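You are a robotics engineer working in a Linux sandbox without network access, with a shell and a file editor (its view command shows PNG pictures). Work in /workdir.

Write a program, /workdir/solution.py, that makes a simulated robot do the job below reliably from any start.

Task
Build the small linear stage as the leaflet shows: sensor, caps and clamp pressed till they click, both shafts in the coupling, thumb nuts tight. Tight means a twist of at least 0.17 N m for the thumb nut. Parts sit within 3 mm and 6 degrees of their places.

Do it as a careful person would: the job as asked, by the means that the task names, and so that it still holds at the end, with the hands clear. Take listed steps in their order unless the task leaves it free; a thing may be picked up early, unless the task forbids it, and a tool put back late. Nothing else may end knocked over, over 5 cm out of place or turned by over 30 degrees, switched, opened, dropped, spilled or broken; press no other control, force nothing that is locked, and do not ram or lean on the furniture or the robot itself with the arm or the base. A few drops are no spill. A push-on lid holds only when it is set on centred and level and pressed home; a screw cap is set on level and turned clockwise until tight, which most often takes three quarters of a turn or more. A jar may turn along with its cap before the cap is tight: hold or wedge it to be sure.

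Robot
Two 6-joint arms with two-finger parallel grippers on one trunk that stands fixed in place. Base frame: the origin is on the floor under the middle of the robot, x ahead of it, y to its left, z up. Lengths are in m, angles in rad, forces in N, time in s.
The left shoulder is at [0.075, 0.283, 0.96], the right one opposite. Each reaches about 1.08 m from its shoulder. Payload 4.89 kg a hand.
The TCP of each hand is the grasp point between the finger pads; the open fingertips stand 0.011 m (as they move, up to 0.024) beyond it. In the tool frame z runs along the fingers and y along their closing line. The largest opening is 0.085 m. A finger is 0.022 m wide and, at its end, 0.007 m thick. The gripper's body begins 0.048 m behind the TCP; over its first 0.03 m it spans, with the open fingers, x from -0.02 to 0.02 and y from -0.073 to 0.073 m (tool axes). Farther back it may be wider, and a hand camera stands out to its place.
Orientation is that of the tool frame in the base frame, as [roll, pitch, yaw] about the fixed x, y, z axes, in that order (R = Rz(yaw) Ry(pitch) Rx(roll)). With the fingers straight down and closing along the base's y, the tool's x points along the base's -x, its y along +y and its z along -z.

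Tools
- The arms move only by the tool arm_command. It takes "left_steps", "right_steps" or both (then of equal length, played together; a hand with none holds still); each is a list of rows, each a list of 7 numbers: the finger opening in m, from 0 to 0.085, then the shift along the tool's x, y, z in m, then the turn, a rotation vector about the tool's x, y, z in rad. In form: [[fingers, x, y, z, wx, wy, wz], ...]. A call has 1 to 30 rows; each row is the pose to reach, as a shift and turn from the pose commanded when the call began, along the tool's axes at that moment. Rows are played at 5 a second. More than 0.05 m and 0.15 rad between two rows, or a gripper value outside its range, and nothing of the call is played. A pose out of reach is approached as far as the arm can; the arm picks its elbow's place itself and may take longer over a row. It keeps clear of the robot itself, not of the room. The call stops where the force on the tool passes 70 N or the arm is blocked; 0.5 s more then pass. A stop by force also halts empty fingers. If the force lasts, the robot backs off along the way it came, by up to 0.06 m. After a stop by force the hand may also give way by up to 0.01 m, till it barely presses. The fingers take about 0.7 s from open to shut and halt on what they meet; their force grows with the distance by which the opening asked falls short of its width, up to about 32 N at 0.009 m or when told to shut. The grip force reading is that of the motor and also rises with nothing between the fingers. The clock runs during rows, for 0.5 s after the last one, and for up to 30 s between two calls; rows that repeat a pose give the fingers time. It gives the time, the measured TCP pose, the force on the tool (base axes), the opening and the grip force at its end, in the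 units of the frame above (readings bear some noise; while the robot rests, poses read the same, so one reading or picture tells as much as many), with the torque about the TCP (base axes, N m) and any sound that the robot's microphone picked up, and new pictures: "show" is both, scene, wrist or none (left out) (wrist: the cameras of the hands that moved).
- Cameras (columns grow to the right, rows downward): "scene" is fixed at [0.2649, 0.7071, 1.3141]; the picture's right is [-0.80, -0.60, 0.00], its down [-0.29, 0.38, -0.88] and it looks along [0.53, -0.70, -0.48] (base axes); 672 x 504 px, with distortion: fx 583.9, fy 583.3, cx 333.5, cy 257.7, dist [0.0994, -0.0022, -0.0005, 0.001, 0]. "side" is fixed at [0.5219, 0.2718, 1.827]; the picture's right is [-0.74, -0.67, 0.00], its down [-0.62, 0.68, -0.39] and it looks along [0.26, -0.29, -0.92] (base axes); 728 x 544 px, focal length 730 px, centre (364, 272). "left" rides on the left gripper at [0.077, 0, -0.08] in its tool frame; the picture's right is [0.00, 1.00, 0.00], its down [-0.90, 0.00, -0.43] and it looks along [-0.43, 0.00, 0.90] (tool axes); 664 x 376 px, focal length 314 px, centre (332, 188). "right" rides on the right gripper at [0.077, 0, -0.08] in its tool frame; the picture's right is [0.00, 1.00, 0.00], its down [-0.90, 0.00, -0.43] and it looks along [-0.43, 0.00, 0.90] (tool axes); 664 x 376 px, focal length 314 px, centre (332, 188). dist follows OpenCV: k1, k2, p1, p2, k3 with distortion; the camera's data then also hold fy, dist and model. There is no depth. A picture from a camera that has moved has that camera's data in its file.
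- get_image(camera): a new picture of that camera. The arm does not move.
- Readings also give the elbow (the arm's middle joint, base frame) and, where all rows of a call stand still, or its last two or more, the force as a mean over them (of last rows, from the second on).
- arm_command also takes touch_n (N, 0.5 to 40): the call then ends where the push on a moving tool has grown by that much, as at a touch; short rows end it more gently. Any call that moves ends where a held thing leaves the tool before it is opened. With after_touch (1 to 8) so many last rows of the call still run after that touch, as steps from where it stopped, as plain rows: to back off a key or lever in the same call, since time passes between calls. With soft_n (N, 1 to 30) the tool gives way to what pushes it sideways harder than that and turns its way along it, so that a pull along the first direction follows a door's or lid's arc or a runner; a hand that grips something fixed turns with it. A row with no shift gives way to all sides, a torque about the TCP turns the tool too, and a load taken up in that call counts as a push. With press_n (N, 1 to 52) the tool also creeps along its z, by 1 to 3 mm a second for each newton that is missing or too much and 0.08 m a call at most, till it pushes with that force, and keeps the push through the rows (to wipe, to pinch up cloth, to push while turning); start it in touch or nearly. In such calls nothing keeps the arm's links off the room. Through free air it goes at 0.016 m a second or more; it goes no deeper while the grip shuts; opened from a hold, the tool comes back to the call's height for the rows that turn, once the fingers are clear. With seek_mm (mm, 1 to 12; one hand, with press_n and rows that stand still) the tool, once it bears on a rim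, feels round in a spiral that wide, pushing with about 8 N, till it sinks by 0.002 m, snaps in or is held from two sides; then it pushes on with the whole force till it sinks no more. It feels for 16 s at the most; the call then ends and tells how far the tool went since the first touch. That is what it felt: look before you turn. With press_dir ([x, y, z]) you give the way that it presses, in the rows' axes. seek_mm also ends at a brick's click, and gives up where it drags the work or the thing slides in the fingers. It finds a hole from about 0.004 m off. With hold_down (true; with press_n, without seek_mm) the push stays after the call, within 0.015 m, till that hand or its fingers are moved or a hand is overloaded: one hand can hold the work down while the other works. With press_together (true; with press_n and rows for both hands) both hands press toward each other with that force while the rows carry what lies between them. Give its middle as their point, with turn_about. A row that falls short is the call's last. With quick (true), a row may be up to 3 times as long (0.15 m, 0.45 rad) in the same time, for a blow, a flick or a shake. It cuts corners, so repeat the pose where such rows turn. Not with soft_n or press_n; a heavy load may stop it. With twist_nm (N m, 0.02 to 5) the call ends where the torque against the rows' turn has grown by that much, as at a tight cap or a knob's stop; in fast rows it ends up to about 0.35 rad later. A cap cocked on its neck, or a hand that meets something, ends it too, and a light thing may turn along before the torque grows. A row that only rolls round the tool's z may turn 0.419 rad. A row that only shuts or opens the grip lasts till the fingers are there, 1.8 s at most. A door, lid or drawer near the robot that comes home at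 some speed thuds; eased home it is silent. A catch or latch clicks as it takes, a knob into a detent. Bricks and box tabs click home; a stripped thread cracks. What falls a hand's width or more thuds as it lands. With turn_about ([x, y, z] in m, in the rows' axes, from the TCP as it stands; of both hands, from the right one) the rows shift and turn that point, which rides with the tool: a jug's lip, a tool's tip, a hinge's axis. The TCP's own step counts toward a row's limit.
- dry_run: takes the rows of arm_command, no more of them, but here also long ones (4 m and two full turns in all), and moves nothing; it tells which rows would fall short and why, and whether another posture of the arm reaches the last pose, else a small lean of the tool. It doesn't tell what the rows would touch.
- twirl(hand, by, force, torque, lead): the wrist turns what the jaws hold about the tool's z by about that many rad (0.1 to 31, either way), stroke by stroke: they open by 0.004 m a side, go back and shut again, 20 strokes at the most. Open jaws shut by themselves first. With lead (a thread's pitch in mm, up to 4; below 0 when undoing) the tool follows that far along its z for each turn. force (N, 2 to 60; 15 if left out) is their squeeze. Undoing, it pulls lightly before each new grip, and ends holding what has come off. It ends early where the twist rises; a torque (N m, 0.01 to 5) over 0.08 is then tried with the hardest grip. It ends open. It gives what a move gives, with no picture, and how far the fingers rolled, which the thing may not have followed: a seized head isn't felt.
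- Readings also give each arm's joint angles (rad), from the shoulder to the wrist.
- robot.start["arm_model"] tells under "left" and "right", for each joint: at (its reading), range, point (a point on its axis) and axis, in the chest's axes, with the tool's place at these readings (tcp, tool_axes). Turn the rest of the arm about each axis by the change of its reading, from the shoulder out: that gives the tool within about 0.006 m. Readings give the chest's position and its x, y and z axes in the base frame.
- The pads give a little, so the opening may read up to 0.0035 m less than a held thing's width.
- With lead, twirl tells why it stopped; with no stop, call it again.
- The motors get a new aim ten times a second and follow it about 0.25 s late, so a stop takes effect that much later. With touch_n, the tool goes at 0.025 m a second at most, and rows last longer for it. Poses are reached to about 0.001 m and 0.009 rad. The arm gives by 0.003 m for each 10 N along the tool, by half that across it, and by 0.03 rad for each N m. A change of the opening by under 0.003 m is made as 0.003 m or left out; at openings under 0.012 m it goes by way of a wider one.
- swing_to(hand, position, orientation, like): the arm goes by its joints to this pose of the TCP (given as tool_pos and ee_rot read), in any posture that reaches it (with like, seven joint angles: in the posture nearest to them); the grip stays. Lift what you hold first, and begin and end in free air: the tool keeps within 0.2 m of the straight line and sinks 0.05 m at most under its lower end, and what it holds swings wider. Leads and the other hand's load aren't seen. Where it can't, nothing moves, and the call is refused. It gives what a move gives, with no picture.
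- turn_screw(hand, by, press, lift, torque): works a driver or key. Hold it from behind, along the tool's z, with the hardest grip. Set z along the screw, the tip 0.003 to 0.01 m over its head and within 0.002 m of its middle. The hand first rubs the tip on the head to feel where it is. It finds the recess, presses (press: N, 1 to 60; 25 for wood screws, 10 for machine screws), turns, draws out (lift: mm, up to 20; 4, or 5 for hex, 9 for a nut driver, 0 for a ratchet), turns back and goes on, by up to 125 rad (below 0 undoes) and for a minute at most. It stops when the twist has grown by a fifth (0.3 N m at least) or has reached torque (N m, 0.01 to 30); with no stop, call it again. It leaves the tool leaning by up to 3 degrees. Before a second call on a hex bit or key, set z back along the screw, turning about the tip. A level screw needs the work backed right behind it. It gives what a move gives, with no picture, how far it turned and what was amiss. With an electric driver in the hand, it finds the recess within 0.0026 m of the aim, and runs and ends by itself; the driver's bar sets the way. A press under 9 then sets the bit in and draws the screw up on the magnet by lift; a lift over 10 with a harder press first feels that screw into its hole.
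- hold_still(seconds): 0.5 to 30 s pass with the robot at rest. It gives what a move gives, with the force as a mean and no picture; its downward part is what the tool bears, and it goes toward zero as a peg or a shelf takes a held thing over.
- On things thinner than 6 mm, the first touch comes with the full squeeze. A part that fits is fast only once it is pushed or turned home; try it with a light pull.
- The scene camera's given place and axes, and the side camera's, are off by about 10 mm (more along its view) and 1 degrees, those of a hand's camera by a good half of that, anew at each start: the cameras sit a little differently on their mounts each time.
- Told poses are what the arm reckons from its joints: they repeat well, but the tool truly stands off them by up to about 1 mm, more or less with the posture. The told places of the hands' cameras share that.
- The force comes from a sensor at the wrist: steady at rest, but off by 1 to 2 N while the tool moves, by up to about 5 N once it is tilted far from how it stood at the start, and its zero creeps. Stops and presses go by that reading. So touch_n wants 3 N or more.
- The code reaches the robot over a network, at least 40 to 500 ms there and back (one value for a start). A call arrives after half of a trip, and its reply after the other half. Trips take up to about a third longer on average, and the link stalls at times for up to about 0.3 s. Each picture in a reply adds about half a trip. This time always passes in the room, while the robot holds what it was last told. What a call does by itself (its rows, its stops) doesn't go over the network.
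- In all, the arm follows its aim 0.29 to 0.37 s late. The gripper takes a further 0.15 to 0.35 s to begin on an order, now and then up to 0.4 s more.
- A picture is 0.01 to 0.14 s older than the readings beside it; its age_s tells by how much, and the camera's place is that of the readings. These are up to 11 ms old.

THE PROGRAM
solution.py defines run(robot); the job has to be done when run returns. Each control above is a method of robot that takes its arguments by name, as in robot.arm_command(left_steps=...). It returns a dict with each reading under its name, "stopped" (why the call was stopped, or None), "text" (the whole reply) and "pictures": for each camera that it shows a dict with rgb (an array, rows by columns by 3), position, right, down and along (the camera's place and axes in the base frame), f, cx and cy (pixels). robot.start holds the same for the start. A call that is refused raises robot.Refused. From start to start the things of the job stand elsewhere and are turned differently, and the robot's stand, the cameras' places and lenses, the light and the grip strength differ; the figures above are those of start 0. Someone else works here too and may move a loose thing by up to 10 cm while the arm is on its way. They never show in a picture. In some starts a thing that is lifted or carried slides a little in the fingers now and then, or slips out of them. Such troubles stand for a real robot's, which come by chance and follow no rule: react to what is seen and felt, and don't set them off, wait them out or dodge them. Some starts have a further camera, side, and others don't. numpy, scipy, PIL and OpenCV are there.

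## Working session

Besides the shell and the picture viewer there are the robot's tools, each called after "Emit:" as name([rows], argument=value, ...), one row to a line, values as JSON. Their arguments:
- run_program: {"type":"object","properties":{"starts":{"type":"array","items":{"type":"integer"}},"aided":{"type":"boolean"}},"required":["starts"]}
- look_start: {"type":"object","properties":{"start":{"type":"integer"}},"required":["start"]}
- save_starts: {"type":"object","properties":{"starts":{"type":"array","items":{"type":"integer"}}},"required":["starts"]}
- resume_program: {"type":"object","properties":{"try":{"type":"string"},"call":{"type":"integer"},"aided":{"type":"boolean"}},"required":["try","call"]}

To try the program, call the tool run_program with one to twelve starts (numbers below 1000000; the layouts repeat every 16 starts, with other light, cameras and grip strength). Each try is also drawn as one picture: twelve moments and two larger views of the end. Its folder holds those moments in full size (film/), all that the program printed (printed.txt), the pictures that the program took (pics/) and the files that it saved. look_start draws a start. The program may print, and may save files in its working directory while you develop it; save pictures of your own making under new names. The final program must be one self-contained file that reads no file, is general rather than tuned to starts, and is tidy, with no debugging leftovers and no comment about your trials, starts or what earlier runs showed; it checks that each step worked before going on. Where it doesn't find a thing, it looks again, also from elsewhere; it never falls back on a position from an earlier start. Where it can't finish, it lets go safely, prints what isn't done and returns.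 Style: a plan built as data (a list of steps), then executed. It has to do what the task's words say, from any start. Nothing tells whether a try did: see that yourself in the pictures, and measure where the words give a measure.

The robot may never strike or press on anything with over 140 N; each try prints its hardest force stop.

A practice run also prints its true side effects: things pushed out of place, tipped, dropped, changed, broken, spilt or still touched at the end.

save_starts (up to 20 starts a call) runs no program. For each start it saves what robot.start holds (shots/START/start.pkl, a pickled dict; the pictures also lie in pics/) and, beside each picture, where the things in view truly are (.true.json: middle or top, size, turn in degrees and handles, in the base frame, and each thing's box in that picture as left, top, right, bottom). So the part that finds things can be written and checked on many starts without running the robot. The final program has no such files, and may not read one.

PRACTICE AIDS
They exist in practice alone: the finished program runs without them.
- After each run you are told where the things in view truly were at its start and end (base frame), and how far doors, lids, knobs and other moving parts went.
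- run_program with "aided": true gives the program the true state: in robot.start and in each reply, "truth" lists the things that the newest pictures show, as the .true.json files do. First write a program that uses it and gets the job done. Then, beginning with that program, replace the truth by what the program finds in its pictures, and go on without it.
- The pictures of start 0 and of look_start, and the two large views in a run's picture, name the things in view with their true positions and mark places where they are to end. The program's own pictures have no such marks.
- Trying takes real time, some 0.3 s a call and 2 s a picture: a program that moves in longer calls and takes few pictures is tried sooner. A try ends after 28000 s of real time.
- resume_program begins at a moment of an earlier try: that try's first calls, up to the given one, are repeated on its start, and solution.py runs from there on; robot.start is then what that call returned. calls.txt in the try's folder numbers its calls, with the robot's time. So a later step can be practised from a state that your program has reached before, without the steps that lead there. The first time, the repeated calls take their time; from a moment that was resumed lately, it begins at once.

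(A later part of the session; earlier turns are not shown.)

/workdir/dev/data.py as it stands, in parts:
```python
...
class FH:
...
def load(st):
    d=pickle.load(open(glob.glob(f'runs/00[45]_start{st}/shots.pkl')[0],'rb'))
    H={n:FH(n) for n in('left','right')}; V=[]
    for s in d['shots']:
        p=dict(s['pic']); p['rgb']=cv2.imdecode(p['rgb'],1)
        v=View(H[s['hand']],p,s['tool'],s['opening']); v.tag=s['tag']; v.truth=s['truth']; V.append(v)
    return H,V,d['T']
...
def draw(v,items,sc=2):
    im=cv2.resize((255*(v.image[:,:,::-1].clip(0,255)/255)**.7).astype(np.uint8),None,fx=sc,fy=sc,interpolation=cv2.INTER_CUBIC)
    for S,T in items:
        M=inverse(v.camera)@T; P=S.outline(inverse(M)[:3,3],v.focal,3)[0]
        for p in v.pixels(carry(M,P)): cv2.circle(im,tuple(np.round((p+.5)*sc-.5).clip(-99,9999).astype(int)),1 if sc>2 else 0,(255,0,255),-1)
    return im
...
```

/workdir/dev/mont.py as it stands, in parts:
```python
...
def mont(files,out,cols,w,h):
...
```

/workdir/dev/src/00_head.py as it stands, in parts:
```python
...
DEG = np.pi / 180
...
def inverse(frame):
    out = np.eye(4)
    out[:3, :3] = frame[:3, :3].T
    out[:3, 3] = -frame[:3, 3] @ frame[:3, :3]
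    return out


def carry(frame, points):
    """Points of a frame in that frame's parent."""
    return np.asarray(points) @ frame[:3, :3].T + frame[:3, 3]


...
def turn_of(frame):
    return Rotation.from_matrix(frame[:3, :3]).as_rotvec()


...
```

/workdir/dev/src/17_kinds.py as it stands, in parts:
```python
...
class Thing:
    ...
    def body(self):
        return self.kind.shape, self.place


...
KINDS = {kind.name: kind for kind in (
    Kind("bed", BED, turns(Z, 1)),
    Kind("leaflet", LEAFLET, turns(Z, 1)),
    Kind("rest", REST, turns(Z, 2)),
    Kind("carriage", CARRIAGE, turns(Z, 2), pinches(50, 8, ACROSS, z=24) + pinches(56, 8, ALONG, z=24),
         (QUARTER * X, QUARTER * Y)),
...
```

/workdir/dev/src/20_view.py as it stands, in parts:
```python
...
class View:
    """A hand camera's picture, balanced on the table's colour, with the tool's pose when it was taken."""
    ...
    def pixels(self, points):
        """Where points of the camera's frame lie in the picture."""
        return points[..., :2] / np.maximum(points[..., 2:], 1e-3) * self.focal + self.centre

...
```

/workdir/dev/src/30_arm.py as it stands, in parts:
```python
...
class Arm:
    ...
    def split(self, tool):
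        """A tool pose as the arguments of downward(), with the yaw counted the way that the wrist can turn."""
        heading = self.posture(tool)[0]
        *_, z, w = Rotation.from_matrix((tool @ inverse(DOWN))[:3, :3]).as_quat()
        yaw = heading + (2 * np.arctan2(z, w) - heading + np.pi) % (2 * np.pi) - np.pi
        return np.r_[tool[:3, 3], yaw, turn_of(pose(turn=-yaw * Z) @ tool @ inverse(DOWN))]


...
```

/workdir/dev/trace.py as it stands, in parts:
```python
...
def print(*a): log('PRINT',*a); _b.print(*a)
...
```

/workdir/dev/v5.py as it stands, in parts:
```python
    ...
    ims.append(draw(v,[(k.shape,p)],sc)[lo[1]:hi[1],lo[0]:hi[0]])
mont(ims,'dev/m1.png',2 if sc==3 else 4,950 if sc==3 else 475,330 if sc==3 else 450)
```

```bash
cd /workdir && sed -n 66,109p runs/010_start2/log.txt | cut -c1-260; echo; sed -n 111,181p runs/010_start0/log.txt | cut -c1-330
```

```text
STEP coupling call 126 cpu 43
   inspect coupling True [851.8 285.4 756.8][  0.    0.  101.1] pic 37  | true err [-2.2  0.4 -0.2] tilt 90 on bed [-297.1   30.4   17. ]
   grasp left w 0.021 cost 0.0 lean 0 roll -79 stop False
   load pic 39 score 0.87 d [ 0.6  0.1 -0.6] [0.  1.6 0. ] w 0.0211  | true err [-1.6  0.2  1.1] tilt 90 on bed [-84.1  -1.1 111. ]
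   bed True 0.78 d [0.6 0.  0.9][ 0.1  0.1 -0. ]  | true err [-1.1 -0.4 -1.1] tilt 0
   load pic 40 score 0.78 d [ 0.6 -0.  -0.5] [ 0.  -1.8 -0. ] w 0.0211  | true err [-1.6  1.   1.6] tilt 89 on bed [-82.1  -1.1  47. ]
   bed True 0.75 d [ 0.1 -0.2  1.5][ 0.1 -0.1 -0. ]  | true err [-1.3 -0.5  0.4] tilt 0
      # 141 l {'touch_n': 4} F [0.8, 0.0, 0.6] M [0.0, 0.12, 0.02] w 0.0211 None 
      at [-83.2  -2.   46. ][179.7   0.    0.5]
      # 142 l {'touch_n': 3} F [1.6, 0.4, 0.7] M [0.02, 0.1, 0.0] w 0.0211 stopped in row 8 touch 
      at [-77.8  -1.1  46.9][179.7   0.    0.5]
      # 143 l {'touch_n': 4} F [1.0, 0.7, 0.5] M [-0.01, 0.03, 0.0] w 0.0211 stopped in row 4 touch 
      at [-77.6  -0.9  46.9][179.7   0.    0.5]
      # 144 l {'touch_n': 5} F [1.1, 0.5, 0.5] M [0.04, 0.07, 0.0] w 0.0211 stopped in row 4 touch 
      at [-77.4  -0.7  47. ][179.7   0.    0.5]
   load pic 41 score 0.8 d [ 0.2  0.  -0.3] [0.  0.  0.1] w 0.0211  | true err [-0.9  1.   1.4] tilt 90 on bed [-83.1  -2.1  48. ]
   bed True 0.77 d [0.  0.1 0.4][ 0.  -0.2 -0. ]  | true err [-1.2 -0.6  0.8] tilt 0
      # 149 l {'touch_n': 4} F [0.5, 0.0, 0.9] M [-0.01, 0.06, 0.0] w 0.0211 None 
      at [-84.4  -1.7  45.5][-179.9    0.1   -0.6]
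      # 150 l {'touch_n': 3} F [1.0, 0.4, 0.6] M [-0.02, 0.12, 0.0] w 0.0211 stopped in row 9 touch 
      at [-77.5  -1.   46.5][-179.9    0.1   -0.8]
      # 151 l {'touch_n': 4} F [2.0, -0.6, 0.7] M [-0.01, 0.08, 0.02] w 0.0211 stopped in row 10 touch 
      at [-69.8  -0.6  47.2][-179.9    0.1   -0.8]
      # 152 l {'touch_n': 5} F [3.7, 1.4, 2.5] M [-0.03, 0.12, 0.03] w 0.0211 None 
      at [-65.5  -0.9  47.1][-179.8    0.1   -0.6]
   bed True 0.79 d [-0.1  0.2 -0.2][0.  0.1 0. ]  | true err [-1.  -0.4  0.6] tilt 0
   SEATED coupling 0.76 [-64.5  -0.5  46.8][-0.  -2.6  0.4] pic 42  | true err [-0.8  1.1  2.2] tilt 87 on bed [-63.1  -0.8  45. ]
STEP motor call 155 cpu 48
   inspect motor True [668.8 -48.5 760. ][-0.  -0.1 91.9] pic 43  | true err [-0.5  0.5 -1. ] tilt 0 on bed [  30.2 -165.9   21. ]
   grasp left w 0.042 cost 0.0 lean 0 roll -59 stop False
   load pic 45 score 1.07 d [ 0.6 -0.2 -1.4] [ 0.1  0.2 -0.5] w 0.042  | true err [-1.1 -0.2  0.7] tilt 1 on bed [-135.     1.4  121. ]
   bed True 0.53 d [ 0.2 -0.4  0.1][-0.  -0.  -0.1]  | true err [-1.4 -0.7  0.6] tilt 0
   load pic 46 score 1.06 d [ 0.  0. -0.] [ 0.  0. -0.] w 0.042  | true err [-0.9  0.4  0.5] tilt 1 on bed [-135.1    0.4  101. ]
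   bed True 0.51 d [-0.1  0.   0.1][-0.  0.  0.]  | true err [-1.3 -0.5  0.7] tilt 0
      # 173 l {'touch_n': 4} F [-0.6, 0.0, -2.7] M [0.08, 0.15, -0.05] w 0.042 stopped in row 13 touch 
      at [-135.2    0.9   82.8][ 0.  -0.4 -0.1]
      # 174 l {'touch_n': 3} F [0.1, -0.5, -2.9] M [0.05, 0.12, -0.06] w 0.042 stopped in row 3 touch 
      at [-134.3    1.1   82.7][ 0.  -0.4 -0.1]
      # 175 l {'touch_n': 4} F [0.6, 0.1, -3.6] M [0.07, 0.1, -0.01] w 0.042 None 
      at [-117.3    1.    82.9][ 0.  -0.3  0.1]
      # 176 l {'touch_n': 5} F [0.4, 0.3, -2.9] M [0.1, 0.15, -0.01] w 0.042 None 
      at [-116.     0.9   82.7][ 0.  -0.3  0.1]
   bed True 0.77 d [ 0.1 -0.4 -0. ][-0.1  0.   0. ]  | true err [-1.7 -0.6  0.7] tilt 0
   SEATED motor 0.36 [-114.5    0.5   46.3][ 0.  -0.6 -2. ] pic 47  | true err [-1.  -2.1 -6.2] tilt 11 on bed [-116.1    0.2   53. ]

STEP plate call 186 cpu 49
   inspect plate True [910.2 359.8 760.8][  0.    0.1 116.8] pic 52  | true err [ 1.2 -0.2 -0.2] tilt 0 on bed [-392.7   14.3   21. ]
   grasp left w 0.058 cost 0.0 lean 0 roll -68 stop (array([720. ,  90. , 760.8]), 0)
   load pic 54 score 1.11 d [-0.3  0.   0.2] [-0.   0.1 -0.1] w 0.0581  | true err [ 1.3 -0.2  0.3] tilt 0 on bed [-116.3 -166.2   35. ]
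      # 199 l {'touch_n': 3} F [-0.2, 0.1, 1.0] M [-0.01, -0.09, 0.02] w 0.0581 stopped in row 10 touch 
      at [-117.2 -166.1    5.7][ -0.1  -0.3 -88.4]
   inspect plate True [719.5  89.1 744.9][  0.  -0. 180.] pic 55  | true err [ 1.5  0.1 -0.1] tilt 0 on bed [-115.2 -167.1    5. ]
   grasp right w 0.058 cost 0.0 lean 0 roll -28 stop False
   load pic 57 score 1.0 d [-0.1 -0.   0.7] [0.1 0.2 0.2] w 0.0581  | true err [-0.1  0.7 -1. ] tilt 0 on bed [ 56.9   3.  105. ]
   bed True 0.66 d [-0.3 -1.2  0.5][ 0. -0. -0.]  | true err [ 0.2 -0.4  0.2] tilt 0
   load pic 58 score 1.04 d [-0. -0.  0.] [ 0.1 -0.   0. ] w 0.0581  | true err [ 0.1  0.8 -0.4] tilt 0 on bed [57.  2. 84.]
   bed True 0.67 d [0.3 0.1 0. ][0. 0. 0.]  | true err [ 0.3 -0.6  0.2] tilt 0
      # 217 r {'touch_n': 5} F [0.0, -0.2, 0.2] M [0.01, 0.08, 0.01] w 0.0581 stopped in row 17 touch 
      at [55.8  1.  61.9][ 0.1 -0.  -0.5]
   bed True 0.82 d [-0.3  0.  -0. ][ 0. -0.  0.]  | true err [ 0.3 -0.3  0.2] tilt 0
TROUBLE the plate does not sit in its place score 0.9 pic 59 call 220
   inspect bed True [880.8 -32.2 740. ][  0.2  -0.1 -91.6] pic 60  | true err [-0.2 -0.2 -0. ] tilt 0
STEP plate call 222 cpu 52
   inspect plate True [880.9 -88.5 801.4][  0.2  -0.  -92. ] pic 61  | true err [ 0.9  0.5 -1.6] tilt 0 on bed [57.  1. 63.]
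   grasp right w 0.058 cost 0.0 lean 0 roll 75 stop False
   load pic 63 score 1.04 d [ 0.1 -0.  -0.7] [-0.1  0.2  0.2] w 0.0581  | true err [ 0.1  0.4 -0.6] tilt 0 on bed [57.  1. 87.]
   bed True 0.7 d [ 0.6  0.6 -0. ][0. 0. 0.]  | true err [ 0.4 -0.7 -0.1] tilt 0
   load pic 64 score 0.99 d [ 0.1  0.  -0.1] [-0. -0. -0.] w 0.0581  | true err [ 0.3  0.8 -1.1] tilt 0 on bed [55.  -0.1 85. ]
   bed True 0.63 d [-0.3 -0.3  0.1][ 0. -0.  0.]  | true err [ 0.1 -0.4  0.1] tilt 0
      # 235 r {'touch_n': 5} F [0.2, -0.1, 0.9] M [-0.01, 0.02, 0.0] w 0.0581 stopped in row 8 touch 
      at [53.5  0.2 78.1][0.2 0.2 0.1]
      # 236 r {'touch_n': 8} F [0.0, -0.2, 1.2] M [0.01, 0.0, 0.01] w 0.0581 stopped in row 5 touch 
      at [53.5  0.3 78.1][0.2 0.2 0.1]
      # 237 r {'touch_n': 10} F [-0.1, -0.3, 1.5] M [0.02, 0.0, 0.01] w 0.0581 stopped in row 6 touch 
      at [53.4  0.3 78.1][0.2 0.2 0.1]
   load pic 65 score 0.99 d [-0. -0. -0.] [0. 0. 0.] w 0.0581  | true err [ 0.4  0.1 -0.5] tilt 0 on bed [54.  -0.1 84. ]
   bed True 0.67 d [0.  0.1 0.1][0. 0. 0.]  | true err [ 0.1 -0.4  0.1] tilt 0
      # 241 r {'touch_n': 5} F [0.5, 0.0, 1.0] M [-0.03, 0.08, 0.01] w 0.0581 stopped in row 8 touch 
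      at [53.3  0.6 78.5][0.2 0.2 0.1]
      # 242 r {'touch_n': 8} F [0.5, -0.2, 1.3] M [0.01, 0.06, 0.01] w 0.0581 stopped in row 5 touch 
      at [53.3  0.6 78.5][0.2 0.2 0.1]
      # 243 r {'touch_n': 10} F [0.6, -0.4, 1.4] M [0.02, 0.09, 0.02] w 0.0581 stopped in row 6 touch 
      at [53.2  0.7 78.5][0.2 0.2 0.1]
   load pic 66 score 0.99 d [ 0. -0.  0.] [ 0. -0. -0.] w 0.0581  | true err [-0.1  0.1 -0.4] tilt 0 on bed [54.   0.9 84. ]
   bed True 0.67 d [0.2 0.2 0.1][ 0. -0. -0.]  | true err [ 0.3 -0.6  0.3] tilt 0
      # 247 r {'touch_n': 5} F [0.3, -0.1, 0.8] M [0.01, 0.03, 0.0] w 0.0581 stopped in row 17 touch 
      at [54.1  0.2 62.1][0.1 0.3 0.1]
   bed True 0.82 d [-0.2  0.  -0.3][-0.  0.  0.]  | true err [ 0.4 -0.4  0. ] tilt 0
   SEATED plate 0.89 [54.3  0.2 61.6][0.1 0.  0.2] pic 67  | true err [ 0.8  0.2 -1.5] tilt 0 on bed [55.  -0.1 63. ]
STEP first nut call 250 cpu 54
   inspect nut True [ 721.1 -432.2  748.3][ 0.  -0.   9.2] pic 68  | true err [ 0.1 -0.2 -0.7] tilt 0 on bed [ 405.3 -145.9    9. ]
   grasp right w 0.022 cost 0.0 lean 0 roll 7 stop False
   load pic 70 score 0.86 d [-0.3 -0.1  0.2] [-0.  -1.1 -0. ] w 0.022  | true err [-0.  -0.1 -0.5] tilt 1 on bed [ 35.7 -18.8 109. ]
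   bed True 0.61 d [ 0.1 -0.4  0. ][-0.1 -0.  -0. ]  | true err [ 0.  -0.5  0. ] tilt 0
   load pic 71 score 0.84 d [-0.3 -0.  -0.3] [-0.  -1.7 -0. ] w 0.022  | true err [ 0.1 -0.4 -0.2] tilt 1 on bed [ 35.7 -19.8  88. ]
   bed True 0.59 d [-0.1 -0.1  0.1][-0.1 -0.1 -0.1]  | true err [-0.1 -0.4  0.1] tilt 0
      # 265 r {'touch_n': 4} F [-0.2, -0.5, 1.0] M [0.05, -0.01, -0.01] w 0.0217 stopped in row 7 touch 
      at [ 35.9 -19.7  82.3][  0.4  -0.1 105.2]
      # 266 r {'hand': 'right', 'by': 31, 'force': 20, 'torque': 0.25, 'lead': 1.0} F [0.1, -0.1, 0.0] M [0.01, 0.03, -0.01] w 0.0334 None {'fingers rolled': 18.326, 'strokes': 7}
      # 267 r {'hand': 'right', 'by': 31, 'force': 20, 'torque': 0.25, 'lead': 1.0} F [-0.1, -0.2, -0.1] M [0.02, -0.01, 0.01] w 0.0323 None {'fingers rolled': 15.708, 'strokes': 6}
      # 268 r {'hand': 'right', 'by': 31, 'force': 20, 'torque': 0.25, 'lead': 1.0} F [0.0, 0.2, -0.3] M [-0.04, 0.02, 0.0] w 0.0323 the twist at the wrist rose to the torque asked for {'fingers rolled': 1.85, 'strokes': 3}
   bed True 0.67 d [-0.2  0.1 -0.2][-0.1  0.   0. ]  | true err [ 0.  -0.2 -0.1] tilt 0
TROUBLE the nut does not sit in its place score 0.74 pic 72 call 271
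   inspect bed True [880.7 -32.2 739.8][  0.   -0.  -91.7] pic 73  | true err [-0.3 -0.2 -0.2] tilt 0
STEP first nut call 273 cpu 56
   inspect nut True [858.6 -69.5 818.6][-0.8 -1.1 14.4] pic 74  | true err [-1.4  0.5  1.6] tilt 0 on bed [ 38.7 -19.7  77. ]
   grasp right w 0.022 cost 0.0 lean 1 roll -1 stop False
   load pic 76 score 0.74 d [-2.1 -0.   4.6] [ 0.   8.5 -0. ] w 0.0213  | true err [ 1.2  1.  -1. ] tilt 11 on bed [ 34.9 -11.6  85. ]
   bed False 0.28 d [0. 0. 0.][0. 0. 0.]  | true err [  5.7   1.8 -20.2] tilt 10
TROUBLE the bed is no longer where it was score 0.28 pic 76 call 283
      # 284 r {} F [-0.7, -0.8, -5.6] M [0.13, 0.29, -0.04] w 0.0213 stopped in row 13 (right hand): the force on the tool passed its limit at 70 N (the readings are from after the stop); the commanded pose is now the measured one {'stops so far': '1, the hardest at 70 N'}
TROUBLE the right arm was stopped: stopped in row 13 (right hand): the force on the tool passed its limit at 70 N (the readings are from after the stop); the commanded pose is now the measured one score 0.28 pic 76 call 284
PRINT Not done: first nut: the right arm was stopped: stopped in row 13 (right hand): the force on the tool passed its limit at 70 N (the readings are from after the stop); the commanded pose is now the measured one
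   load pic 77 score 0.74 d [ 3.2  0.  -9. ] [-0.2 -3.1  0. ] w 0.0213  | true err [ 1.3  0.2 -0.3] tilt 2 on bed [ 36.1 -20.8  76. ]
      # 287 r {} F [-3.8, -1.7, -5.9] M [0.0, 0.32, 0.03] w 0.0213 stopped in row 3 (right hand): the force on the tool passed its limit at 88 N (the readings are from after the stop); the commanded pose is now the measured one {'stops so far': '2, the hardest at 88 N'}
TROUBLE the right arm was stopped: stopped in row 3 (right hand): the force on the tool passed its limit at 88 N (the readings are from after the stop); the commanded pose is now the measured one score 0.74 pic 77 call 287
```

```bash
cd /workdir && cat dev/data.py dev/ed.py; cat dev/mont.py
```

```text
import pickle,glob,sys,time
for f in sorted(glob.glob('dev/src/*.py')): exec(compile(open(f).read(),f,'exec'))
np.set_printoptions(suppress=True,linewidth=220,precision=2)
sys.path.insert(0,'dev')
from mont import mont
class FH:
    def __init__(s,n):
        s.name=n; s.table_colour=None; s.told_mount=pose((0.077, 0, -0.08), -CAMERA_LEAN * Y) @ pose(turn=90 * DEG * Z); s.mount=s.told_mount.copy()
def load(st):
    d=pickle.load(open(glob.glob(f'runs/00[45]_start{st}/shots.pkl')[0],'rb'))
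    H={n:FH(n) for n in('left','right')}; V=[]
    for s in d['shots']:
        p=dict(s['pic']); p['rgb']=cv2.imdecode(p['rgb'],1)
        v=View(H[s['hand']],p,s['tool'],s['opening']); v.tag=s['tag']; v.truth=s['truth']; V.append(v)
    return H,V,d['T']
def true_pose(t):
    n=t['name']; T=pose(t['centre'],t['yaw']*DEG*Z)
    off={'stage bed':(0,0,-.038),'small carriage':(0,0,-.027),'lead screw':(.003,0,0),'stepper motor':(-.008,0,0),'parts rest':(0,0,-.008),'leaflet':(0,0,-.133)}.get(n,(0,0,0))
    if n=='shaft coupling': T=T@pose((0,0,-.0005),82*DEG*Z)
    return T@pose(off)
TSHAPE={'stage bed':BED,'small carriage':CARRIAGE,'lead screw':SCREW,'stepper motor':MOTOR,'shaft coupling':COUPLING,'stage plate':PLATE,'limit sensor':SENSOR,'bearing cap':CAP,'motor clamp':CLAMP,'thumb nut':NUT}
def draw(v,items,sc=2):
    im=cv2.resize((255*(v.image[:,:,::-1].clip(0,255)/255)**.7).astype(np.uint8),None,fx=sc,fy=sc,interpolation=cv2.INTER_CUBIC)
    for S,T in items:
        M=inverse(v.camera)@T; P=S.outline(inverse(M)[:3,3],v.focal,3)[0]
        for p in v.pixels(carry(M,P)): cv2.circle(im,tuple(np.round((p+.5)*sc-.5).clip(-99,9999).astype(int)),1 if sc>2 else 0,(255,0,255),-1)
    return im
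TK={'stage bed':'bed','small carriage':'carriage','lead screw':'screw','stepper motor':'motor','shaft coupling':'coupling','stage plate':'plate','limit sensor':'sensor','bearing cap':'cap','motor clamp':'clamp','thumb nut':'nut','parts rest':'rest','leaflet':'leaflet'}
def sub(f,*pairs):
    s=open('/workdir/dev/src/'+f).read()
    for a,b in pairs:
        assert a in s,a
        s=s.replace(a,b)
    open('/workdir/dev/src/'+f,'w').write(s)
import sys,cv2,numpy as np
def mont(files,out,cols,w,h):
    rows=(len(files)+cols-1)//cols
    M=np.zeros((rows*h,cols*w,3),np.uint8)
    for i,f in enumerate(files):
        im=cv2.imread(f) if isinstance(f,str) else f
        if im is None: continue
        s=min(w/im.shape[1],h/im.shape[0])
        im=cv2.resize(im,None,fx=s,fy=s,interpolation=cv2.INTER_AREA if s<1 else cv2.INTER_CUBIC)[:h,:w]
        M[i//cols*h:i//cols*h+im.shape[0],i%cols*w:i%cols*w+im.shape[1]]=im
    cv2.imwrite(out,M)
if __name__=='__main__':
    mont(sys.argv[5:],sys.argv[1],int(sys.argv[2]),int(sys.argv[3]),int(sys.argv[4]))
```

```bash
cd /workdir && sed -n 1,6p runs/010_start0/calls.txt | cut -c1-600; cat > dev/pk.py <<'E'
import pickle
exec(open('dev/data.py').read())
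def shots(run):
    out=[]; f=open(f'runs/{run}/shots.pk','rb')
    while True:
        try: out.append(pickle.load(f))
        except Exception: break
    return out
def view_of(s):
    h=FH(s['hand']); h.mount=s['mount']; h.table_colour=s['colour']
    p=dict(s['pic']); p['rgb']=cv2.imdecode(p['rgb'],1)
    return View(h,p,s['tool'],s['opening'])
def bodies_of(s,*but):
    return [(KINDS[n.split()[-1]].shape,p) for n,(p,seat) in s['things'].items() if p is not None and n not in but]
if __name__=='__main__' and len(sys.argv)>2:
    S=shots(sys.argv[1]); ims=[]
    raw='raw' in sys.argv
    for i in sys.argv[2:]:
        if i=='raw': continue
        s=S[int(i)]; v=view_of(s); ims.append(draw(v,[] if raw else bodies_of(s),2))
        cv2.putText(ims[-1],f"{i} {s['tag']} call {s['call']}",(10,30),0,1,(0,255,255),2)
    c=1 if len(ims)==1 else 2
    mont(ims,'dev/m1.png',c,1328 if c==1 else 900,752 if c==1 else 510)
E
python3 - <<'E'
import sys; sys.argv=['x']
exec(open('dev/pk.py').read())
np.set_printoptions(precision=2)
S=shots('010_start0')
for i,s in enumerate(S[8:50]):
    print(i+8,s['hand'],s['tag'],s['tool'][:3,3]*1000,Rotation.from_matrix(s['tool'][:3,:3]).as_euler('xyz')/DEG)
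E
```

```text
1 0.1 s get_image
2 0.3 s get_image
3 3.4 s arm_command
4 6.7 s arm_command
5 6.8 s get_image
6 9.5 s arm_command
8 left look_round [ 800.07   99.71 1059.89] [-179.93   12.02  179.88]
9 right inspect [ 672.62 -190.97  861.71] [179.82   0.08 179.84]
10 right pick_up [ 686.26 -185.89  830.35] [ 179.81   -0.12 -129.21]
11 right line_up [ 852.06 -152.77  878.77] [179.72   0.2  178.32]
12 right line_up [ 851.08 -152.13  811.64] [179.66  -0.57 178.34]
13 right check_seat [ 850.75 -152.52  834.08] [-180.     -0.09  178.43]
14 right inspect [ 868.03 -512.85  888.04] [179.67  -0.12 179.62]
15 right pick_up [ 888.94 -508.59  826.25] [-179.94   -0.41  133.5 ]
16 right line_up [879.07 -86.58 877.09] [179.63  -0.01 178.14]
17 right line_up [879.74 -86.31 810.61] [179.95  -0.44 178.14]
18 right check_seat [879.58 -85.73 832.05] [-179.96   -0.41  178.14]
19 left inspect [751.46  64.57 893.75] [-179.86    0.04  179.9 ]
20 right pick_up [788.35 104.84 816.92] [179.95   0.09 -98.21]
21 right line_up [ 878.5  -126.83  867.17] [-179.87    0.05   88.28]
22 right line_up [ 878.55 -126.7   829.63] [-179.89    0.02   88.29]
23 right check_seat [ 878.12 -126.24  837.34] [179.8    0.62  88.26]
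24 right inspect [ 759.62 -230.47  857.42] [179.96  -0.06 179.76]
25 right pick_up [ 755.03 -220.53  816.45] [179.81  14.94 164.51]
26 right line_up [876.38   5.23 868.46] [179.77  14.94 178.08]
27 right line_up [875.78   4.81 831.65] [-179.96   15.66  178.12]
28 right check_seat [865.98   5.38 853.62] [179.87  15.34 178.14]
29 right inspect [ 986.31 -396.4   853.9 ] [179.88   7.94 179.82]
30 right pick_up [ 995.62 -419.31  805.38] [ 179.72   30.08 -124.49]
31 right lay_down [ 895.18 -502.16  792.72] [-179.75   29.79  120.  ]
32 right inspect [ 885.66 -514.96  856.24] [ 179.76    0.26 -179.93]
33 right pick_up [ 897.85 -507.47  817.16] [ 179.76    0.19 -150.6 ]
34 right line_up [ 875.49 -192.21  866.9 ] [179.85   0.3  178.21]
35 right line_up [ 876.2  -191.66  830.21] [179.89   1.04 178.24]
36 right check_seat [ 875.56 -191.52  850.87] [179.92   0.57 178.21]
37 left inspect [943.13 286.54 861.05] [-179.72    8.03 -179.91]
38 left pick_up [961.6  298.64 824.95] [179.93  15.06 117.21]
39 left line_up [882.21  56.35 870.56] [179.87  15.    88.39]
40 left line_up [884.17  55.24 807.56] [179.79  16.02  88.37]
41 left check_seat [884.18  45.61 837.91] [179.78  16.05  88.37]
42 right inspect [669.13 -57.61 878.02] [179.86   0.17 179.78]
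43 left pick_up [680.45 -23.87 823.39] [-179.95    0.14  101.44]
44 left line_up [885.99 122.88 875.14] [179.89   0.18  88.32]
45 left line_up [886.19 122.79 855.63] [179.89   0.17  88.32]
46 left check_seat [885.93 103.48 833.65] [179.98   0.19  88.29]
47 left inspect [692.71  49.67 860.5 ] [-179.94    0.08  179.9 ]
48 left pick_up [707.19  45.67 818.48] [179.72   0.06 100.08]
49 left line_up [884.73  78.39 869.97] [-179.78    0.13  178.14]
```

```bash
cd /workdir && cat dev/t1.py | head -60; ls runs/006_start0 runs/007_start0; head -50 runs/007_start0/log.txt | cut -c1-200
```

```text
import pickle
def run(robot):
    h=Hand(robot,'right'); h.look()
    aim=[h.tool.copy()]; rec=[]
    def raw(tag,d,n=1):
        h.note(robot.arm_command(right_steps=[[0.085,*[float(x)/1000*(i+1)/n for x in d]] for i in range(n)])); h.look()
        aim[0]=aim[0]@pose(np.array(d[:3])/1000,np.array(d[3:])/1000); rec.append((tag,aim[0].copy(),h.tool.copy()))
    for ax,s in((0,.25),(2,.25),(3,2)):
        for k in [1]*14+[-1]*14:
            d=[0]*6; d[ax]=s*k; raw(ax,d)
    rng=np.random.default_rng(0)
    for i in range(30): raw(6,[*rng.normal(0,4,3),0,0,0])
    for i in range(20): raw(7,[*rng.normal(0,20,3),0,0,0],3)
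    for i in range(20): raw(8,[*rng.normal(0,4,3),*rng.normal(0,40,3)],2)
    pickle.dump(rec,open('rec.pkl','wb'))
runs/006_start0:
calls.txt
film
film.png
log.txt
pics
printed.txt
solution.py

runs/007_start0:
calls.txt
film
film.png
log.txt
pics
printed.txt
rec.pkl
solution.py
```

```bash
cd /workdir && python3 - <<'E'
exec(open('dev/data.py').read())
R=pickle.load(open('runs/007_start0/rec.pkl','rb'))
T0=R[0][1]
for tag,a,t in R[:28]+R[28:42]+R[56:70]+R[84:92]+R[134:140]:
    print(tag,(a[:3,3]*1000),t[:3,3]*1000,(t[:3,3]-a[:3,3])*1000,turn_of(t@inverse(a))/DEG)
E
```

```text
0 [ 566.3  -221.28 1032.35] [ 566.46 -221.62 1032.26] [ 0.16 -0.34 -0.09] [-0.01 -0.01 -0.02]
0 [ 566.05 -221.28 1032.35] [ 566.45 -221.62 1032.25] [ 0.4  -0.34 -0.1 ] [-0.01  0.   -0.02]
0 [ 565.8  -221.28 1032.35] [ 566.45 -221.62 1032.25] [ 0.65 -0.34 -0.1 ] [-0.01  0.   -0.02]
0 [ 565.55 -221.28 1032.35] [ 566.45 -221.62 1032.25] [ 0.9  -0.34 -0.1 ] [-0.01  0.   -0.02]
0 [ 565.3  -221.28 1032.35] [ 565.08 -221.33 1032.38] [-0.22 -0.06  0.03] [-0.02 -0.02 -0.02]
0 [ 565.05 -221.28 1032.35] [ 565.06 -221.34 1032.26] [ 0.01 -0.06 -0.09] [-0.02 -0.01 -0.02]
0 [ 564.8  -221.28 1032.35] [ 565.07 -221.34 1032.27] [ 0.27 -0.06 -0.08] [-0.02 -0.01 -0.02]
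0 [ 564.55 -221.28 1032.35] [ 565.07 -221.34 1032.27] [ 0.52 -0.06 -0.08] [-0.02 -0.01 -0.02]
0 [ 564.3  -221.28 1032.35] [ 565.07 -221.34 1032.27] [ 0.77 -0.06 -0.08] [-0.02 -0.01 -0.02]
0 [ 564.05 -221.28 1032.35] [ 565.07 -221.34 1032.27] [ 1.02 -0.06 -0.08] [-0.02 -0.01 -0.03]
0 [ 563.8  -221.28 1032.35] [ 565.07 -221.33 1032.27] [ 1.27 -0.05 -0.08] [-0.02 -0.01 -0.02]
0 [ 563.55 -221.28 1032.35] [ 563.7  -221.22 1032.19] [ 0.15  0.06 -0.15] [-0.01 -0.03 -0.02]
0 [ 563.3  -221.28 1032.35] [ 563.68 -221.23 1032.08] [ 0.38  0.05 -0.27] [-0.01 -0.02 -0.03]
0 [ 563.05 -221.28 1032.35] [ 563.69 -221.22 1032.08] [ 0.64  0.05 -0.26] [-0.01 -0.03 -0.02]
0 [ 563.3  -221.28 1032.35] [ 563.69 -221.23 1032.08] [ 0.39  0.05 -0.26] [-0.01 -0.03 -0.03]
0 [ 563.55 -221.28 1032.35] [ 563.69 -221.23 1032.08] [ 0.14  0.05 -0.26] [-0.01 -0.03 -0.03]
0 [ 563.8  -221.28 1032.35] [ 563.69 -221.22 1032.18] [-0.11  0.05 -0.16] [-0.01 -0.03 -0.02]
0 [ 564.05 -221.28 1032.35] [ 565.14 -221.39 1032.04] [ 1.09 -0.11 -0.31] [-0.    0.01 -0.  ]
0 [ 564.3  -221.28 1032.35] [ 565.16 -221.38 1032.16] [ 0.86 -0.1  -0.19] [-0.   -0.01  0.  ]
0 [ 564.55 -221.28 1032.35] [ 565.15 -221.39 1032.15] [ 0.6  -0.11 -0.2 ] [-0.01  0.   -0.  ]
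0 [ 564.8  -221.28 1032.35] [ 565.16 -221.39 1032.16] [ 0.36 -0.11 -0.19] [-0.01 -0.01 -0.  ]
0 [ 565.05 -221.28 1032.35] [ 565.15 -221.39 1032.15] [ 0.1  -0.11 -0.2 ] [-0.01  0.   -0.  ]
0 [ 565.3  -221.28 1032.35] [ 565.16 -221.39 1032.16] [-0.14 -0.11 -0.19] [-0.   -0.01 -0.  ]
0 [ 565.55 -221.28 1032.35] [ 565.16 -221.38 1032.16] [-0.39 -0.1  -0.19] [-0.   -0.01 -0.  ]
0 [ 565.8  -221.28 1032.35] [ 565.86 -220.7  1032.15] [ 0.05  0.58 -0.2 ] [ 0.   -0.   -0.02]
0 [ 566.05 -221.28 1032.35] [ 566.45 -221.31 1032.45] [ 0.4  -0.03  0.1 ] [-0.01  0.   -0.01]
0 [ 566.3  -221.28 1032.35] [ 566.46 -221.31 1032.46] [ 0.16 -0.03  0.11] [-0.02 -0.01 -0.01]
0 [ 566.55 -221.28 1032.35] [ 566.45 -221.31 1032.45] [-0.1  -0.03  0.1 ] [-0.01  0.   -0.01]
2 [ 566.55 -221.28 1032.1 ] [ 566.46 -221.31 1032.46] [-0.09 -0.03  0.36] [-0.02 -0.01 -0.01]
2 [ 566.55 -221.28 1031.85] [ 566.46 -221.32 1032.46] [-0.09 -0.04  0.61] [-0.02 -0.01 -0.01]
2 [ 566.55 -221.28 1031.6 ] [ 566.36 -221.63 1031.15] [-0.2  -0.35 -0.45] [-0.01 -0.   -0.03]
2 [ 566.55 -221.28 1031.35] [ 566.37 -221.61 1031.27] [-0.18 -0.34 -0.08] [-0.   -0.01 -0.02]
2 [ 566.55 -221.28 1031.1 ] [ 566.36 -221.63 1031.26] [-0.19 -0.35  0.16] [-0.01 -0.01 -0.03]
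2 [ 566.55 -221.28 1030.85] [ 566.36 -221.63 1031.26] [-0.19 -0.35  0.41] [-0.01 -0.01 -0.03]
2 [ 566.55 -221.28 1030.6 ] [ 566.36 -221.62 1031.26] [-0.19 -0.34  0.66] [-0.01 -0.01 -0.03]
2 [ 566.55 -221.28 1030.35] [ 566.38 -221.6  1030.38] [-0.17 -0.33  0.03] [ 0.   -0.02 -0.02]
2 [ 566.55 -221.28 1030.1 ] [ 566.38 -221.61 1030.48] [-0.17 -0.33  0.38] [ 0.   -0.02 -0.02]
2 [ 566.55 -221.28 1029.85] [ 566.38 -221.6  1030.48] [-0.17 -0.32  0.63] [ 0.01 -0.02 -0.02]
2 [ 566.55 -221.28 1029.6 ] [ 566.38 -221.6  1030.48] [-0.17 -0.32  0.88] [ 0.01 -0.02 -0.02]
2 [ 566.55 -221.28 1029.35] [ 566.38 -221.61 1030.48] [-0.17 -0.33  1.13] [ 0.   -0.02 -0.03]
2 [ 566.55 -221.28 1029.1 ] [ 566.45 -221.38 1029.25] [-0.1  -0.11  0.15] [ 0.   -0.   -0.01]
2 [ 566.55 -221.28 1028.85] [ 566.45 -221.38 1029.35] [-0.1 -0.1  0.5] [ 0.   -0.   -0.01]
3 [ 566.55 -221.28 1032.35] [ 566.35 -221.6  1032.35] [-0.2  -0.32  0.  ] [ 0.11 -0.   -0.01]
3 [ 566.55 -221.28 1032.35] [ 566.35 -221.6  1032.35] [-0.2  -0.32  0.  ] [ 0.23 -0.   -0.01]
3 [ 566.55 -221.28 1032.35] [ 566.35 -221.6  1032.35] [-0.2  -0.32  0.  ] [ 0.34 -0.   -0.01]
3 [ 566.55 -221.28 1032.35] [ 566.56 -221.31 1032.37] [ 0.   -0.03  0.02] [-0.26  0.07 -0.01]
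3 [ 566.55 -221.28 1032.35] [ 566.56 -221.28 1032.47] [ 0.01 -0.    0.12] [-0.13  0.06 -0.01]
3 [ 566.55 -221.28 1032.35] [ 566.56 -221.28 1032.47] [ 0.01 -0.    0.12] [-0.02  0.06 -0.01]
3 [ 566.55 -221.28 1032.35] [ 566.56 -221.28 1032.47] [ 0.01 -0.    0.12] [ 0.1   0.06 -0.01]
3 [ 566.55 -221.28 1032.35] [ 566.56 -221.28 1032.47] [ 0.01 -0.    0.12] [ 0.21  0.06 -0.01]
3 [ 566.55 -221.28 1032.35] [ 566.56 -221.28 1032.47] [ 0.01 -0.    0.12] [ 0.33  0.06 -0.01]
3 [ 566.55 -221.28 1032.35] [ 566.55 -221.25 1032.26] [ 0.    0.03 -0.09] [ 0.04 -0.22 -0.02]
3 [ 566.55 -221.28 1032.35] [ 566.55 -221.25 1032.16] [ 0.    0.03 -0.19] [ 0.15 -0.22 -0.02]
3 [ 566.55 -221.28 1032.35] [ 566.55 -221.25 1032.16] [ 0.    0.03 -0.19] [ 0.27 -0.22 -0.02]
3 [ 566.55 -221.28 1032.35] [ 566.5  -221.37 1032.43] [-0.05 -0.09  0.08] [ 0.08  0.18 -0.01]
3 [ 566.55 -221.28 1032.35] [ 566.5  -221.37 1032.53] [-0.05 -0.09  0.18] [ 0.19  0.18 -0.01]
6 [ 566.05 -221.81 1029.79] [ 565.46 -221.79 1029.16] [-0.59  0.02 -0.63] [ 0.01 -0.01 -0.02]
6 [ 565.63 -223.95 1028.34] [ 565.16 -223.5  1028.36] [-0.47  0.45  0.02] [-0.   -0.01 -0.01]
6 [ 560.42 -220.16 1031.15] [ 560.21 -220.22 1031.6 ] [-0.21 -0.07  0.45] [-0.02 -0.04 -0.01]
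6 [ 565.47 -222.65 1030.99] [ 565.15 -223.   1031.05] [-0.32 -0.34  0.06] [ 0.01 -0.   -0.02]
6 [ 574.77 -223.54 1035.98] [ 574.77 -223.59 1036.17] [ 0.   -0.05  0.19] [ 0.01 -0.01 -0.02]
6 [ 577.7  -225.72 1037.25] [ 577.57 -225.7  1037.17] [-0.13  0.02 -0.08] [ 0.   -0.01 -0.02]
6 [ 576.05 -221.55 1037.76] [ 576.07 -221.46 1037.17] [ 0.02  0.08 -0.59] [-0.   -0.01  0.01]
6 [ 570.59 -224.2  1036.35] [ 570.69 -224.03 1036.18] [ 0.1   0.17 -0.17] [-0.   -0.03 -0.03]
8 [ 733.11 -148.23  912.43] [ 732.71 -148.3   912.63] [-0.41 -0.07  0.19] [-0.08  0.01 -0.09]
8 [ 731.93 -148.82  917.17] [ 732.   -148.39  917.13] [ 0.07  0.44 -0.03] [-0.25 -0.1   0.15]
8 [ 733.92 -148.78  909.8 ] [ 733.43 -148.37  910.21] [-0.5  0.4  0.4] [-0.02 -0.27  0.  ]
8 [ 726.79 -145.53  906.1 ] [ 726.99 -145.06  905.78] [ 0.19  0.47 -0.32] [-0.12 -0.17  0.06]
8 [ 724.82 -147.07  912.  ] [ 724.29 -147.22  912.03] [-0.54 -0.15  0.03] [ 0.07 -0.07 -0.09]
8 [ 726.19 -150.91  909.26] [ 726.   -150.89  909.54] [-0.19  0.01  0.28] [ 0.15 -0.13  0.01]
```

```bash
cd /workdir && ls shots/0 shots/0/pics | head -30; python3 -c "
import json,glob
f=glob.glob('shots/0/**/*side*.true.json',recursive=True)[0]
d=json.load(open(f))
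for t in (d if isinstance(d,list) else d.get('things',d)): print(t)
" | cut -c1-400; grep -n -i -E "coupling|motor" runs/010_start3/printed.txt | head; sed -n '/STEP coupling/,/STEP clamp/p' runs/010_start3/log.txt | grep -v "^      #" | cut -c1-170 | tail -50
```

```text
shots/0:
pics
start.pkl

shots/0/pics:
000_left.json
000_left.png
000_left.true.json
000_right.json
000_right.png
000_right.true.json
000_scene.json
000_scene.png
000_scene.true.json
000_side.json
000_side.png
000_side.true.json
{'name': 'stage bed', 'centre': [0.881, -0.032, 0.778], 'size': [0.342, 0.076, 0.076], 'yaw': -92.0, 'tilt': 0, 'foot_top_z': [0.74, 0.816], 'box': [238, 177, 424, 353]}
{'name': 'small carriage', 'centre': [0.889, -0.509, 0.767], 'size': [0.05, 0.056, 0.053], 'yaw': 44.0, 'tilt': 0, 'foot_top_z': [0.74, 0.793], 'box': [498, 55, 532, 98]}
{'name': 'lead screw', 'centre': [0.781, 0.061, 0.751], 'size': [0.232, 0.022, 0.022], 'yaw': 82.0, 'tilt': 0, 'foot_top_z': [0.74, 0.762], 'box': [277, 298, 398, 393]}
{'name': 'shaft coupling', 'centre': [0.97, 0.284, 0.757], 'size': [0.021, 0.021, 0.03], 'yaw': -145.0, 'tilt': 90, 'foot_top_z': [0.746, 0.767], 'box': [137, 354, 158, 378]}
{'name': 'stepper motor', 'centre': [0.686, -0.052, 0.761], 'size': [0.084, 0.042, 0.042], 'yaw': -79.0, 'tilt': 0, 'foot_top_z': [0.74, 0.782], 'box': [409, 307, 456, 363]}
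{'name': 'stage plate', 'centre': [0.909, 0.36, 0.761], 'size': [0.09, 0.058, 0.01], 'yaw': -63.0, 'tilt': 0, 'foot_top_z': [0.756, 0.766], 'box': [116, 394, 165, 442]}
{'name': 'limit sensor', 'centre': [0.686, -0.186, 0.755], 'size': [0.014, 0.012, 0.03], 'yaw': -38.0, 'tilt': 0, 'foot_top_z': [0.74, 0.77], 'box': [483, 264, 495, 280]}
{'name': 'bearing cap', 'centre': [0.773, -0.226, 0.748], 'size': [0.016, 0.042, 0.016], 'yaw': 75.0, 'tilt': 0, 'foot_top_z': [0.74, 0.756], 'box': [451, 211, 474, 238]}
{'name': 'bearing cap', 'centre': [1.015, -0.392, 0.748], 'size': [0.016, 0.042, 0.016], 'yaw': 55.0, 'tilt': 0, 'foot_top_z': [0.74, 0.756], 'box': [411, 69, 425, 95]}
{'name': 'motor clamp', 'centre': [0.707, 0.045, 0.748], 'size': [0.016, 0.06, 0.016], 'yaw': 10.0, 'tilt': 0, 'foot_top_z': [0.74, 0.756], 'box': [367, 349, 397, 389]}
{'name': 'thumb nut', 'centre': [0.839, -0.4, 0.749], 'size': [0.022, 0.022, 0.018], 'yaw': 75.0, 'tilt': 0, 'foot_top_z': [0.74, 0.758], 'box': [491, 127, 505, 142]}
{'name': 'thumb nut', 'centre': [0.721, -0.432, 0.749], 'size': [0.022, 0.022, 0.018], 'yaw': 19.0, 'tilt': 0, 'foot_top_z': [0.74, 0.758], 'box': [556, 155, 571, 170]}
{'name': 'parts rest', 'centre': [0.929, 0.32, 0.748], 'size': [0.19, 0.11, 0.016], 'yaw': -63.0, 'tilt': 0, 'foot_top_z': [0.74, 0.756], 'box': [104, 335, 206, 453]}
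   bed True 0.78 d [-0.   0.2  0. ][ 0.  0. -0.]  | true err [-0.9  0.3  1.4] tilt 0
   load pic 45 score 0.78 d [-0.   0.   0.1] [-0. -0. -0.] w 0.0211  | true err [-1.   1.7  2.1] tilt 91 on bed [-83.1  -2.6  44. ]
   bed True 0.77 d [-0.   0.1 -0. ][-0.  0. -0.]  | true err [-0.8  0.3  1.3] tilt 0
      at [-84.   -3.3  46.1][179.8   0.5  -0.8]
      at [-79.1  -3.1  45.5][179.8   0.5  -0.8]
      at [-78.6  -3.2  45.7][179.8   0.5  -0.8]
      at [-78.2  -3.1  45.6][179.8   0.5  -0.8]
TROUBLE the coupling does not go into its place score 0.77 pic 45 call 179
   load pic 46 score 0.89 d [-0.4 -0.   0.4] [ 0.   2.1 -0.1] w 0.0211  | true err [-0.8  1.   1.3] tilt 91 on bed [  11.  -117.2   36. ]
      at [  10.5 -117.2   10.9][180.   -0.8  -1.1]
   inspect bed True [815.   11.6 740.5][ -0.3  -0.2 -89.4] pic 47  | true err [-1.   0.6  0.5] tilt 0
STEP coupling call 187 cpu 49
   inspect coupling True [698.4  -0.7 750.8][-127.3  127.2    0. ] pic 48  | true err [-0.6  0.3 -0.2] tilt 90 on bed [  10.  -117.2   11. ]
   grasp left w 0.021 cost 0.0 lean 0 roll -67 stop False
   load pic 50 score 0.84 d [ 0.4 -0.1 -0.9] [0.  0.9 0. ] w 0.0211  | true err [-1.1  0.4  0.5] tilt 90 on bed [-85.    1.5 111. ]
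   bed True 0.8 d [ 0.5  0.2 -0.3][0.1 0.  0.1]  | true err [-0.7  0.1  0.3] tilt 0
   load pic 51 score 0.78 d [ 0.6  0.1 -0.5] [-0.  -1.7  0.1] w 0.0211  | true err [-1.4  1.4  1.3] tilt 89 on bed [-84.    1.5  47. ]
   bed True 0.76 d [-0.1  0.1  0.8][-0.  -0.1  0.1]  | true err [-0.6  0.2  1. ] tilt 0
      at [-84.1   0.7  46.5][179.8  -0.   -0. ]
      at [-77.5   0.1  46.5][179.8  -0.   -0. ]
      at [-76.9   0.3  46.6][179.8  -0.    0.1]
      at [-77.2   0.4  46.3][179.8  -0.   -0. ]
   load pic 52 score 0.81 d [ 0.2 -0.  -0.2] [ 0.  -0.   0.1] w 0.0211  | true err [-1.4  0.8  1.8] tilt 90 on bed [-84.    1.5  46. ]
   bed True 0.78 d [ 0.4 -0.1  0. ][-0.  -0.1 -0. ]  | true err [-0.7 -0.2  1. ] tilt 0
      at [-84.4   0.6  45.4][179.8  -0.1  -0.1]
      at [-77.8   0.6  45.9][179.8  -0.1  -0.1]
      at [-77.3   0.5  46.3][179.8  -0.1   0.1]
      at [-77.2   0.7  46.3][179.8  -0.1   0.1]
   load pic 53 score 0.8 d [ 0.1 -0.1 -0.2] [ 0.  -0.1 -0. ] w 0.0211  | true err [-1.2  1.1  1.8] tilt 90 on bed [-84.    1.5  45. ]
   bed True 0.77 d [0.1 0.2 0.1][-0.  -0.1 -0.1]  | true err [-0.6 -0.3  1.2] tilt 0
      at [-84.9   0.5  47.5][179.8   0.   -0.1]
      at [-77.5   0.7  47.2][179.8   0.    0. ]
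      at [-77.    0.5  47.2][179.7   0.    0. ]
      at [-64.9   0.5  47.1][179.7   0.   -0.1]
   bed True 0.78 d [-0.2 -0.2 -0.4][ 0.   0.2 -0.1]  | true err [-0.8 -0.1  0.7] tilt 0
   SEATED coupling 0.78 [-64.    0.3  46.7][ 0.1 -2.3 -0.3] pic 54  | true err [-1.2  1.2  2. ] tilt 87 on bed [-63.    1.1  45. ]
STEP motor call 223 cpu 62
   inspect motor True [728.3 299.1 760.9][   0.     0.  -153.7] pic 55  | true err [-0.9  0.6 -0.1] tilt 0 on bed [-289.   -81.8   21. ]
   grasp left w 0.042 cost 0.0 lean 0 roll 24 stop False
   load pic 57 score 1.08 d [-0.   0.1  0.1] [-0.1 -0.3  0.2] w 0.042  | true err [-0.8  0.6 -0.3] tilt 0 on bed [-135.     1.4  121. ]
   bed True 0.48 d [-0.3  0.1 -0.2][-0.   0.1 -0. ]  | true err [-0.7  0.2  0.5] tilt 0
   load pic 58 score 1.08 d [ 0. -0.  0.] [-0. -0. -0.] w 0.042  | true err [-0.6 -0.1 -0.3] tilt 1 on bed [-136.     1.4  102. ]
   bed True 0.45 d [ 0.   0.1 -0. ][-0.   0.1  0. ]  | true err [-0.5  0.2  0.5] tilt 0
      at [-135.1    0.5   46.3][179.9  -0.5   0.5]
      at [-133.6    0.7   46.3][179.9  -0.5   0.2]
      at [-126.4    0.3   46.1][179.9  -0.5   0.2]
      at [-116.6    0.6   45.9][179.9  -0.5   0.1]
   bed True 0.76 d [-0.2 -0.   0.2][0.  0.1 0. ]  | true err [-0.6  0.4  0.7] tilt 0
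   SEATED motor 0.93 [-116.7    0.4   45.9][ 0.1  0.2 -0.5] pic 59  | true err [-0.6  0.2  0.3] tilt 0 on bed [-117.    1.   46.]
STEP clamp call 243 cpu 64
```

View /workdir/runs/010_start0/film.png

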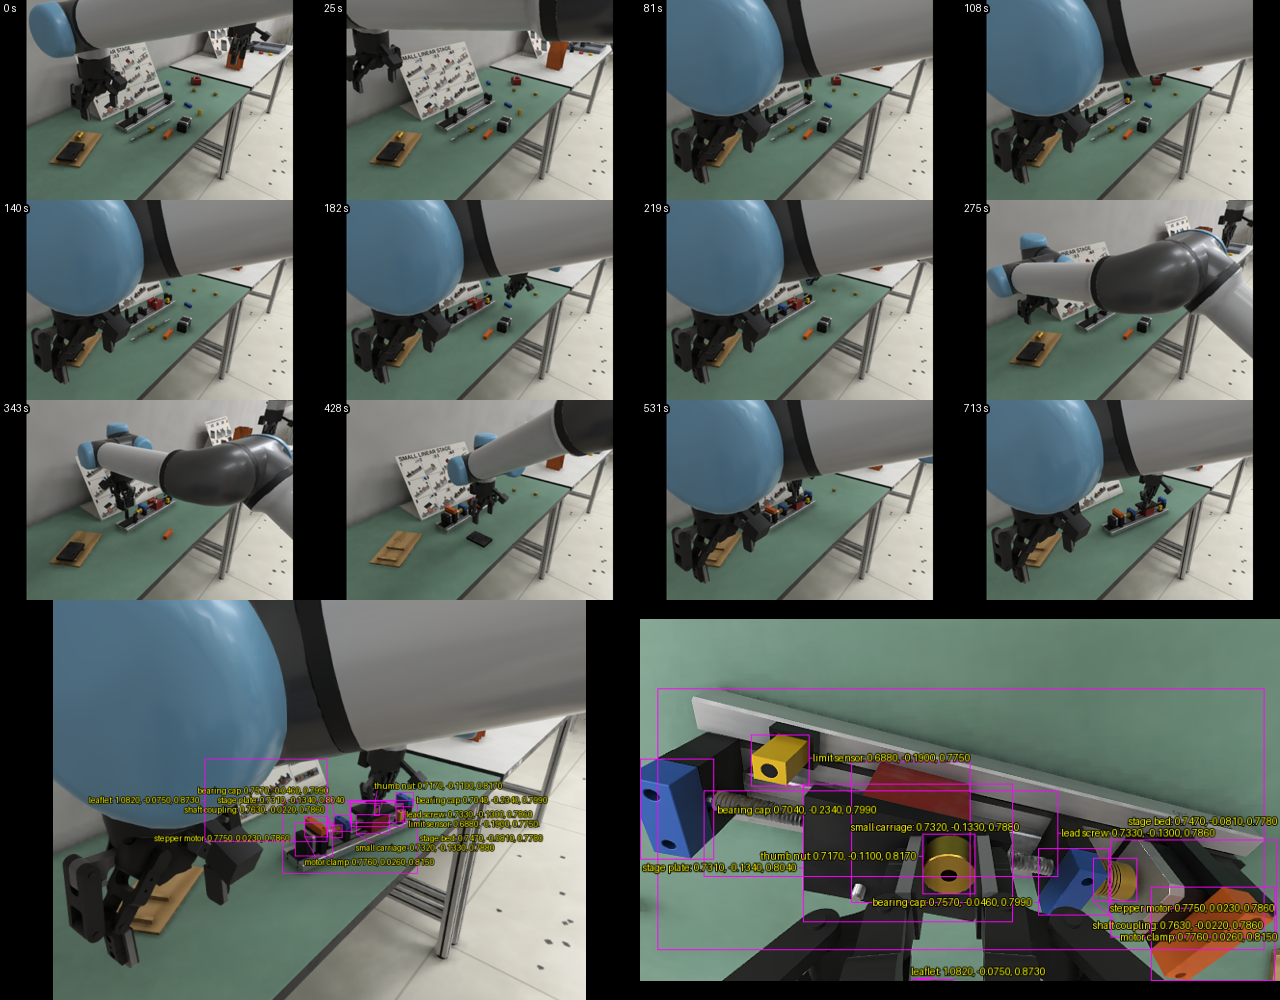

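```bash
cd /workdir && cat > dev/z1.py <<'E'
import sys; A=sys.argv[1:]; sys.argv=['x']
exec(open('dev/pk.py').read())
ims=[]
for a in A:
    run,i=a.split(':'); s=shots(run)[int(i)]; v=view_of(s)
    n=s['load'][0]; body=(KINDS[n.split()[-1]].shape,s['things'][n][0])
    c=v.pixels(carry(inverse(v.camera),body[1][:3,3])).astype(int)
    im=draw(v,[body],4); x,y=c*4
    ims.append(im[max(y-280,0):y+280,max(x-320,0):x+320])
mont(ims,'dev/m1.png',2,640,560)
E
python3 dev/z1.py 010_start2:39 010_start2:41 010_start0:70 010_start0:11
```

```text
(no output)
```

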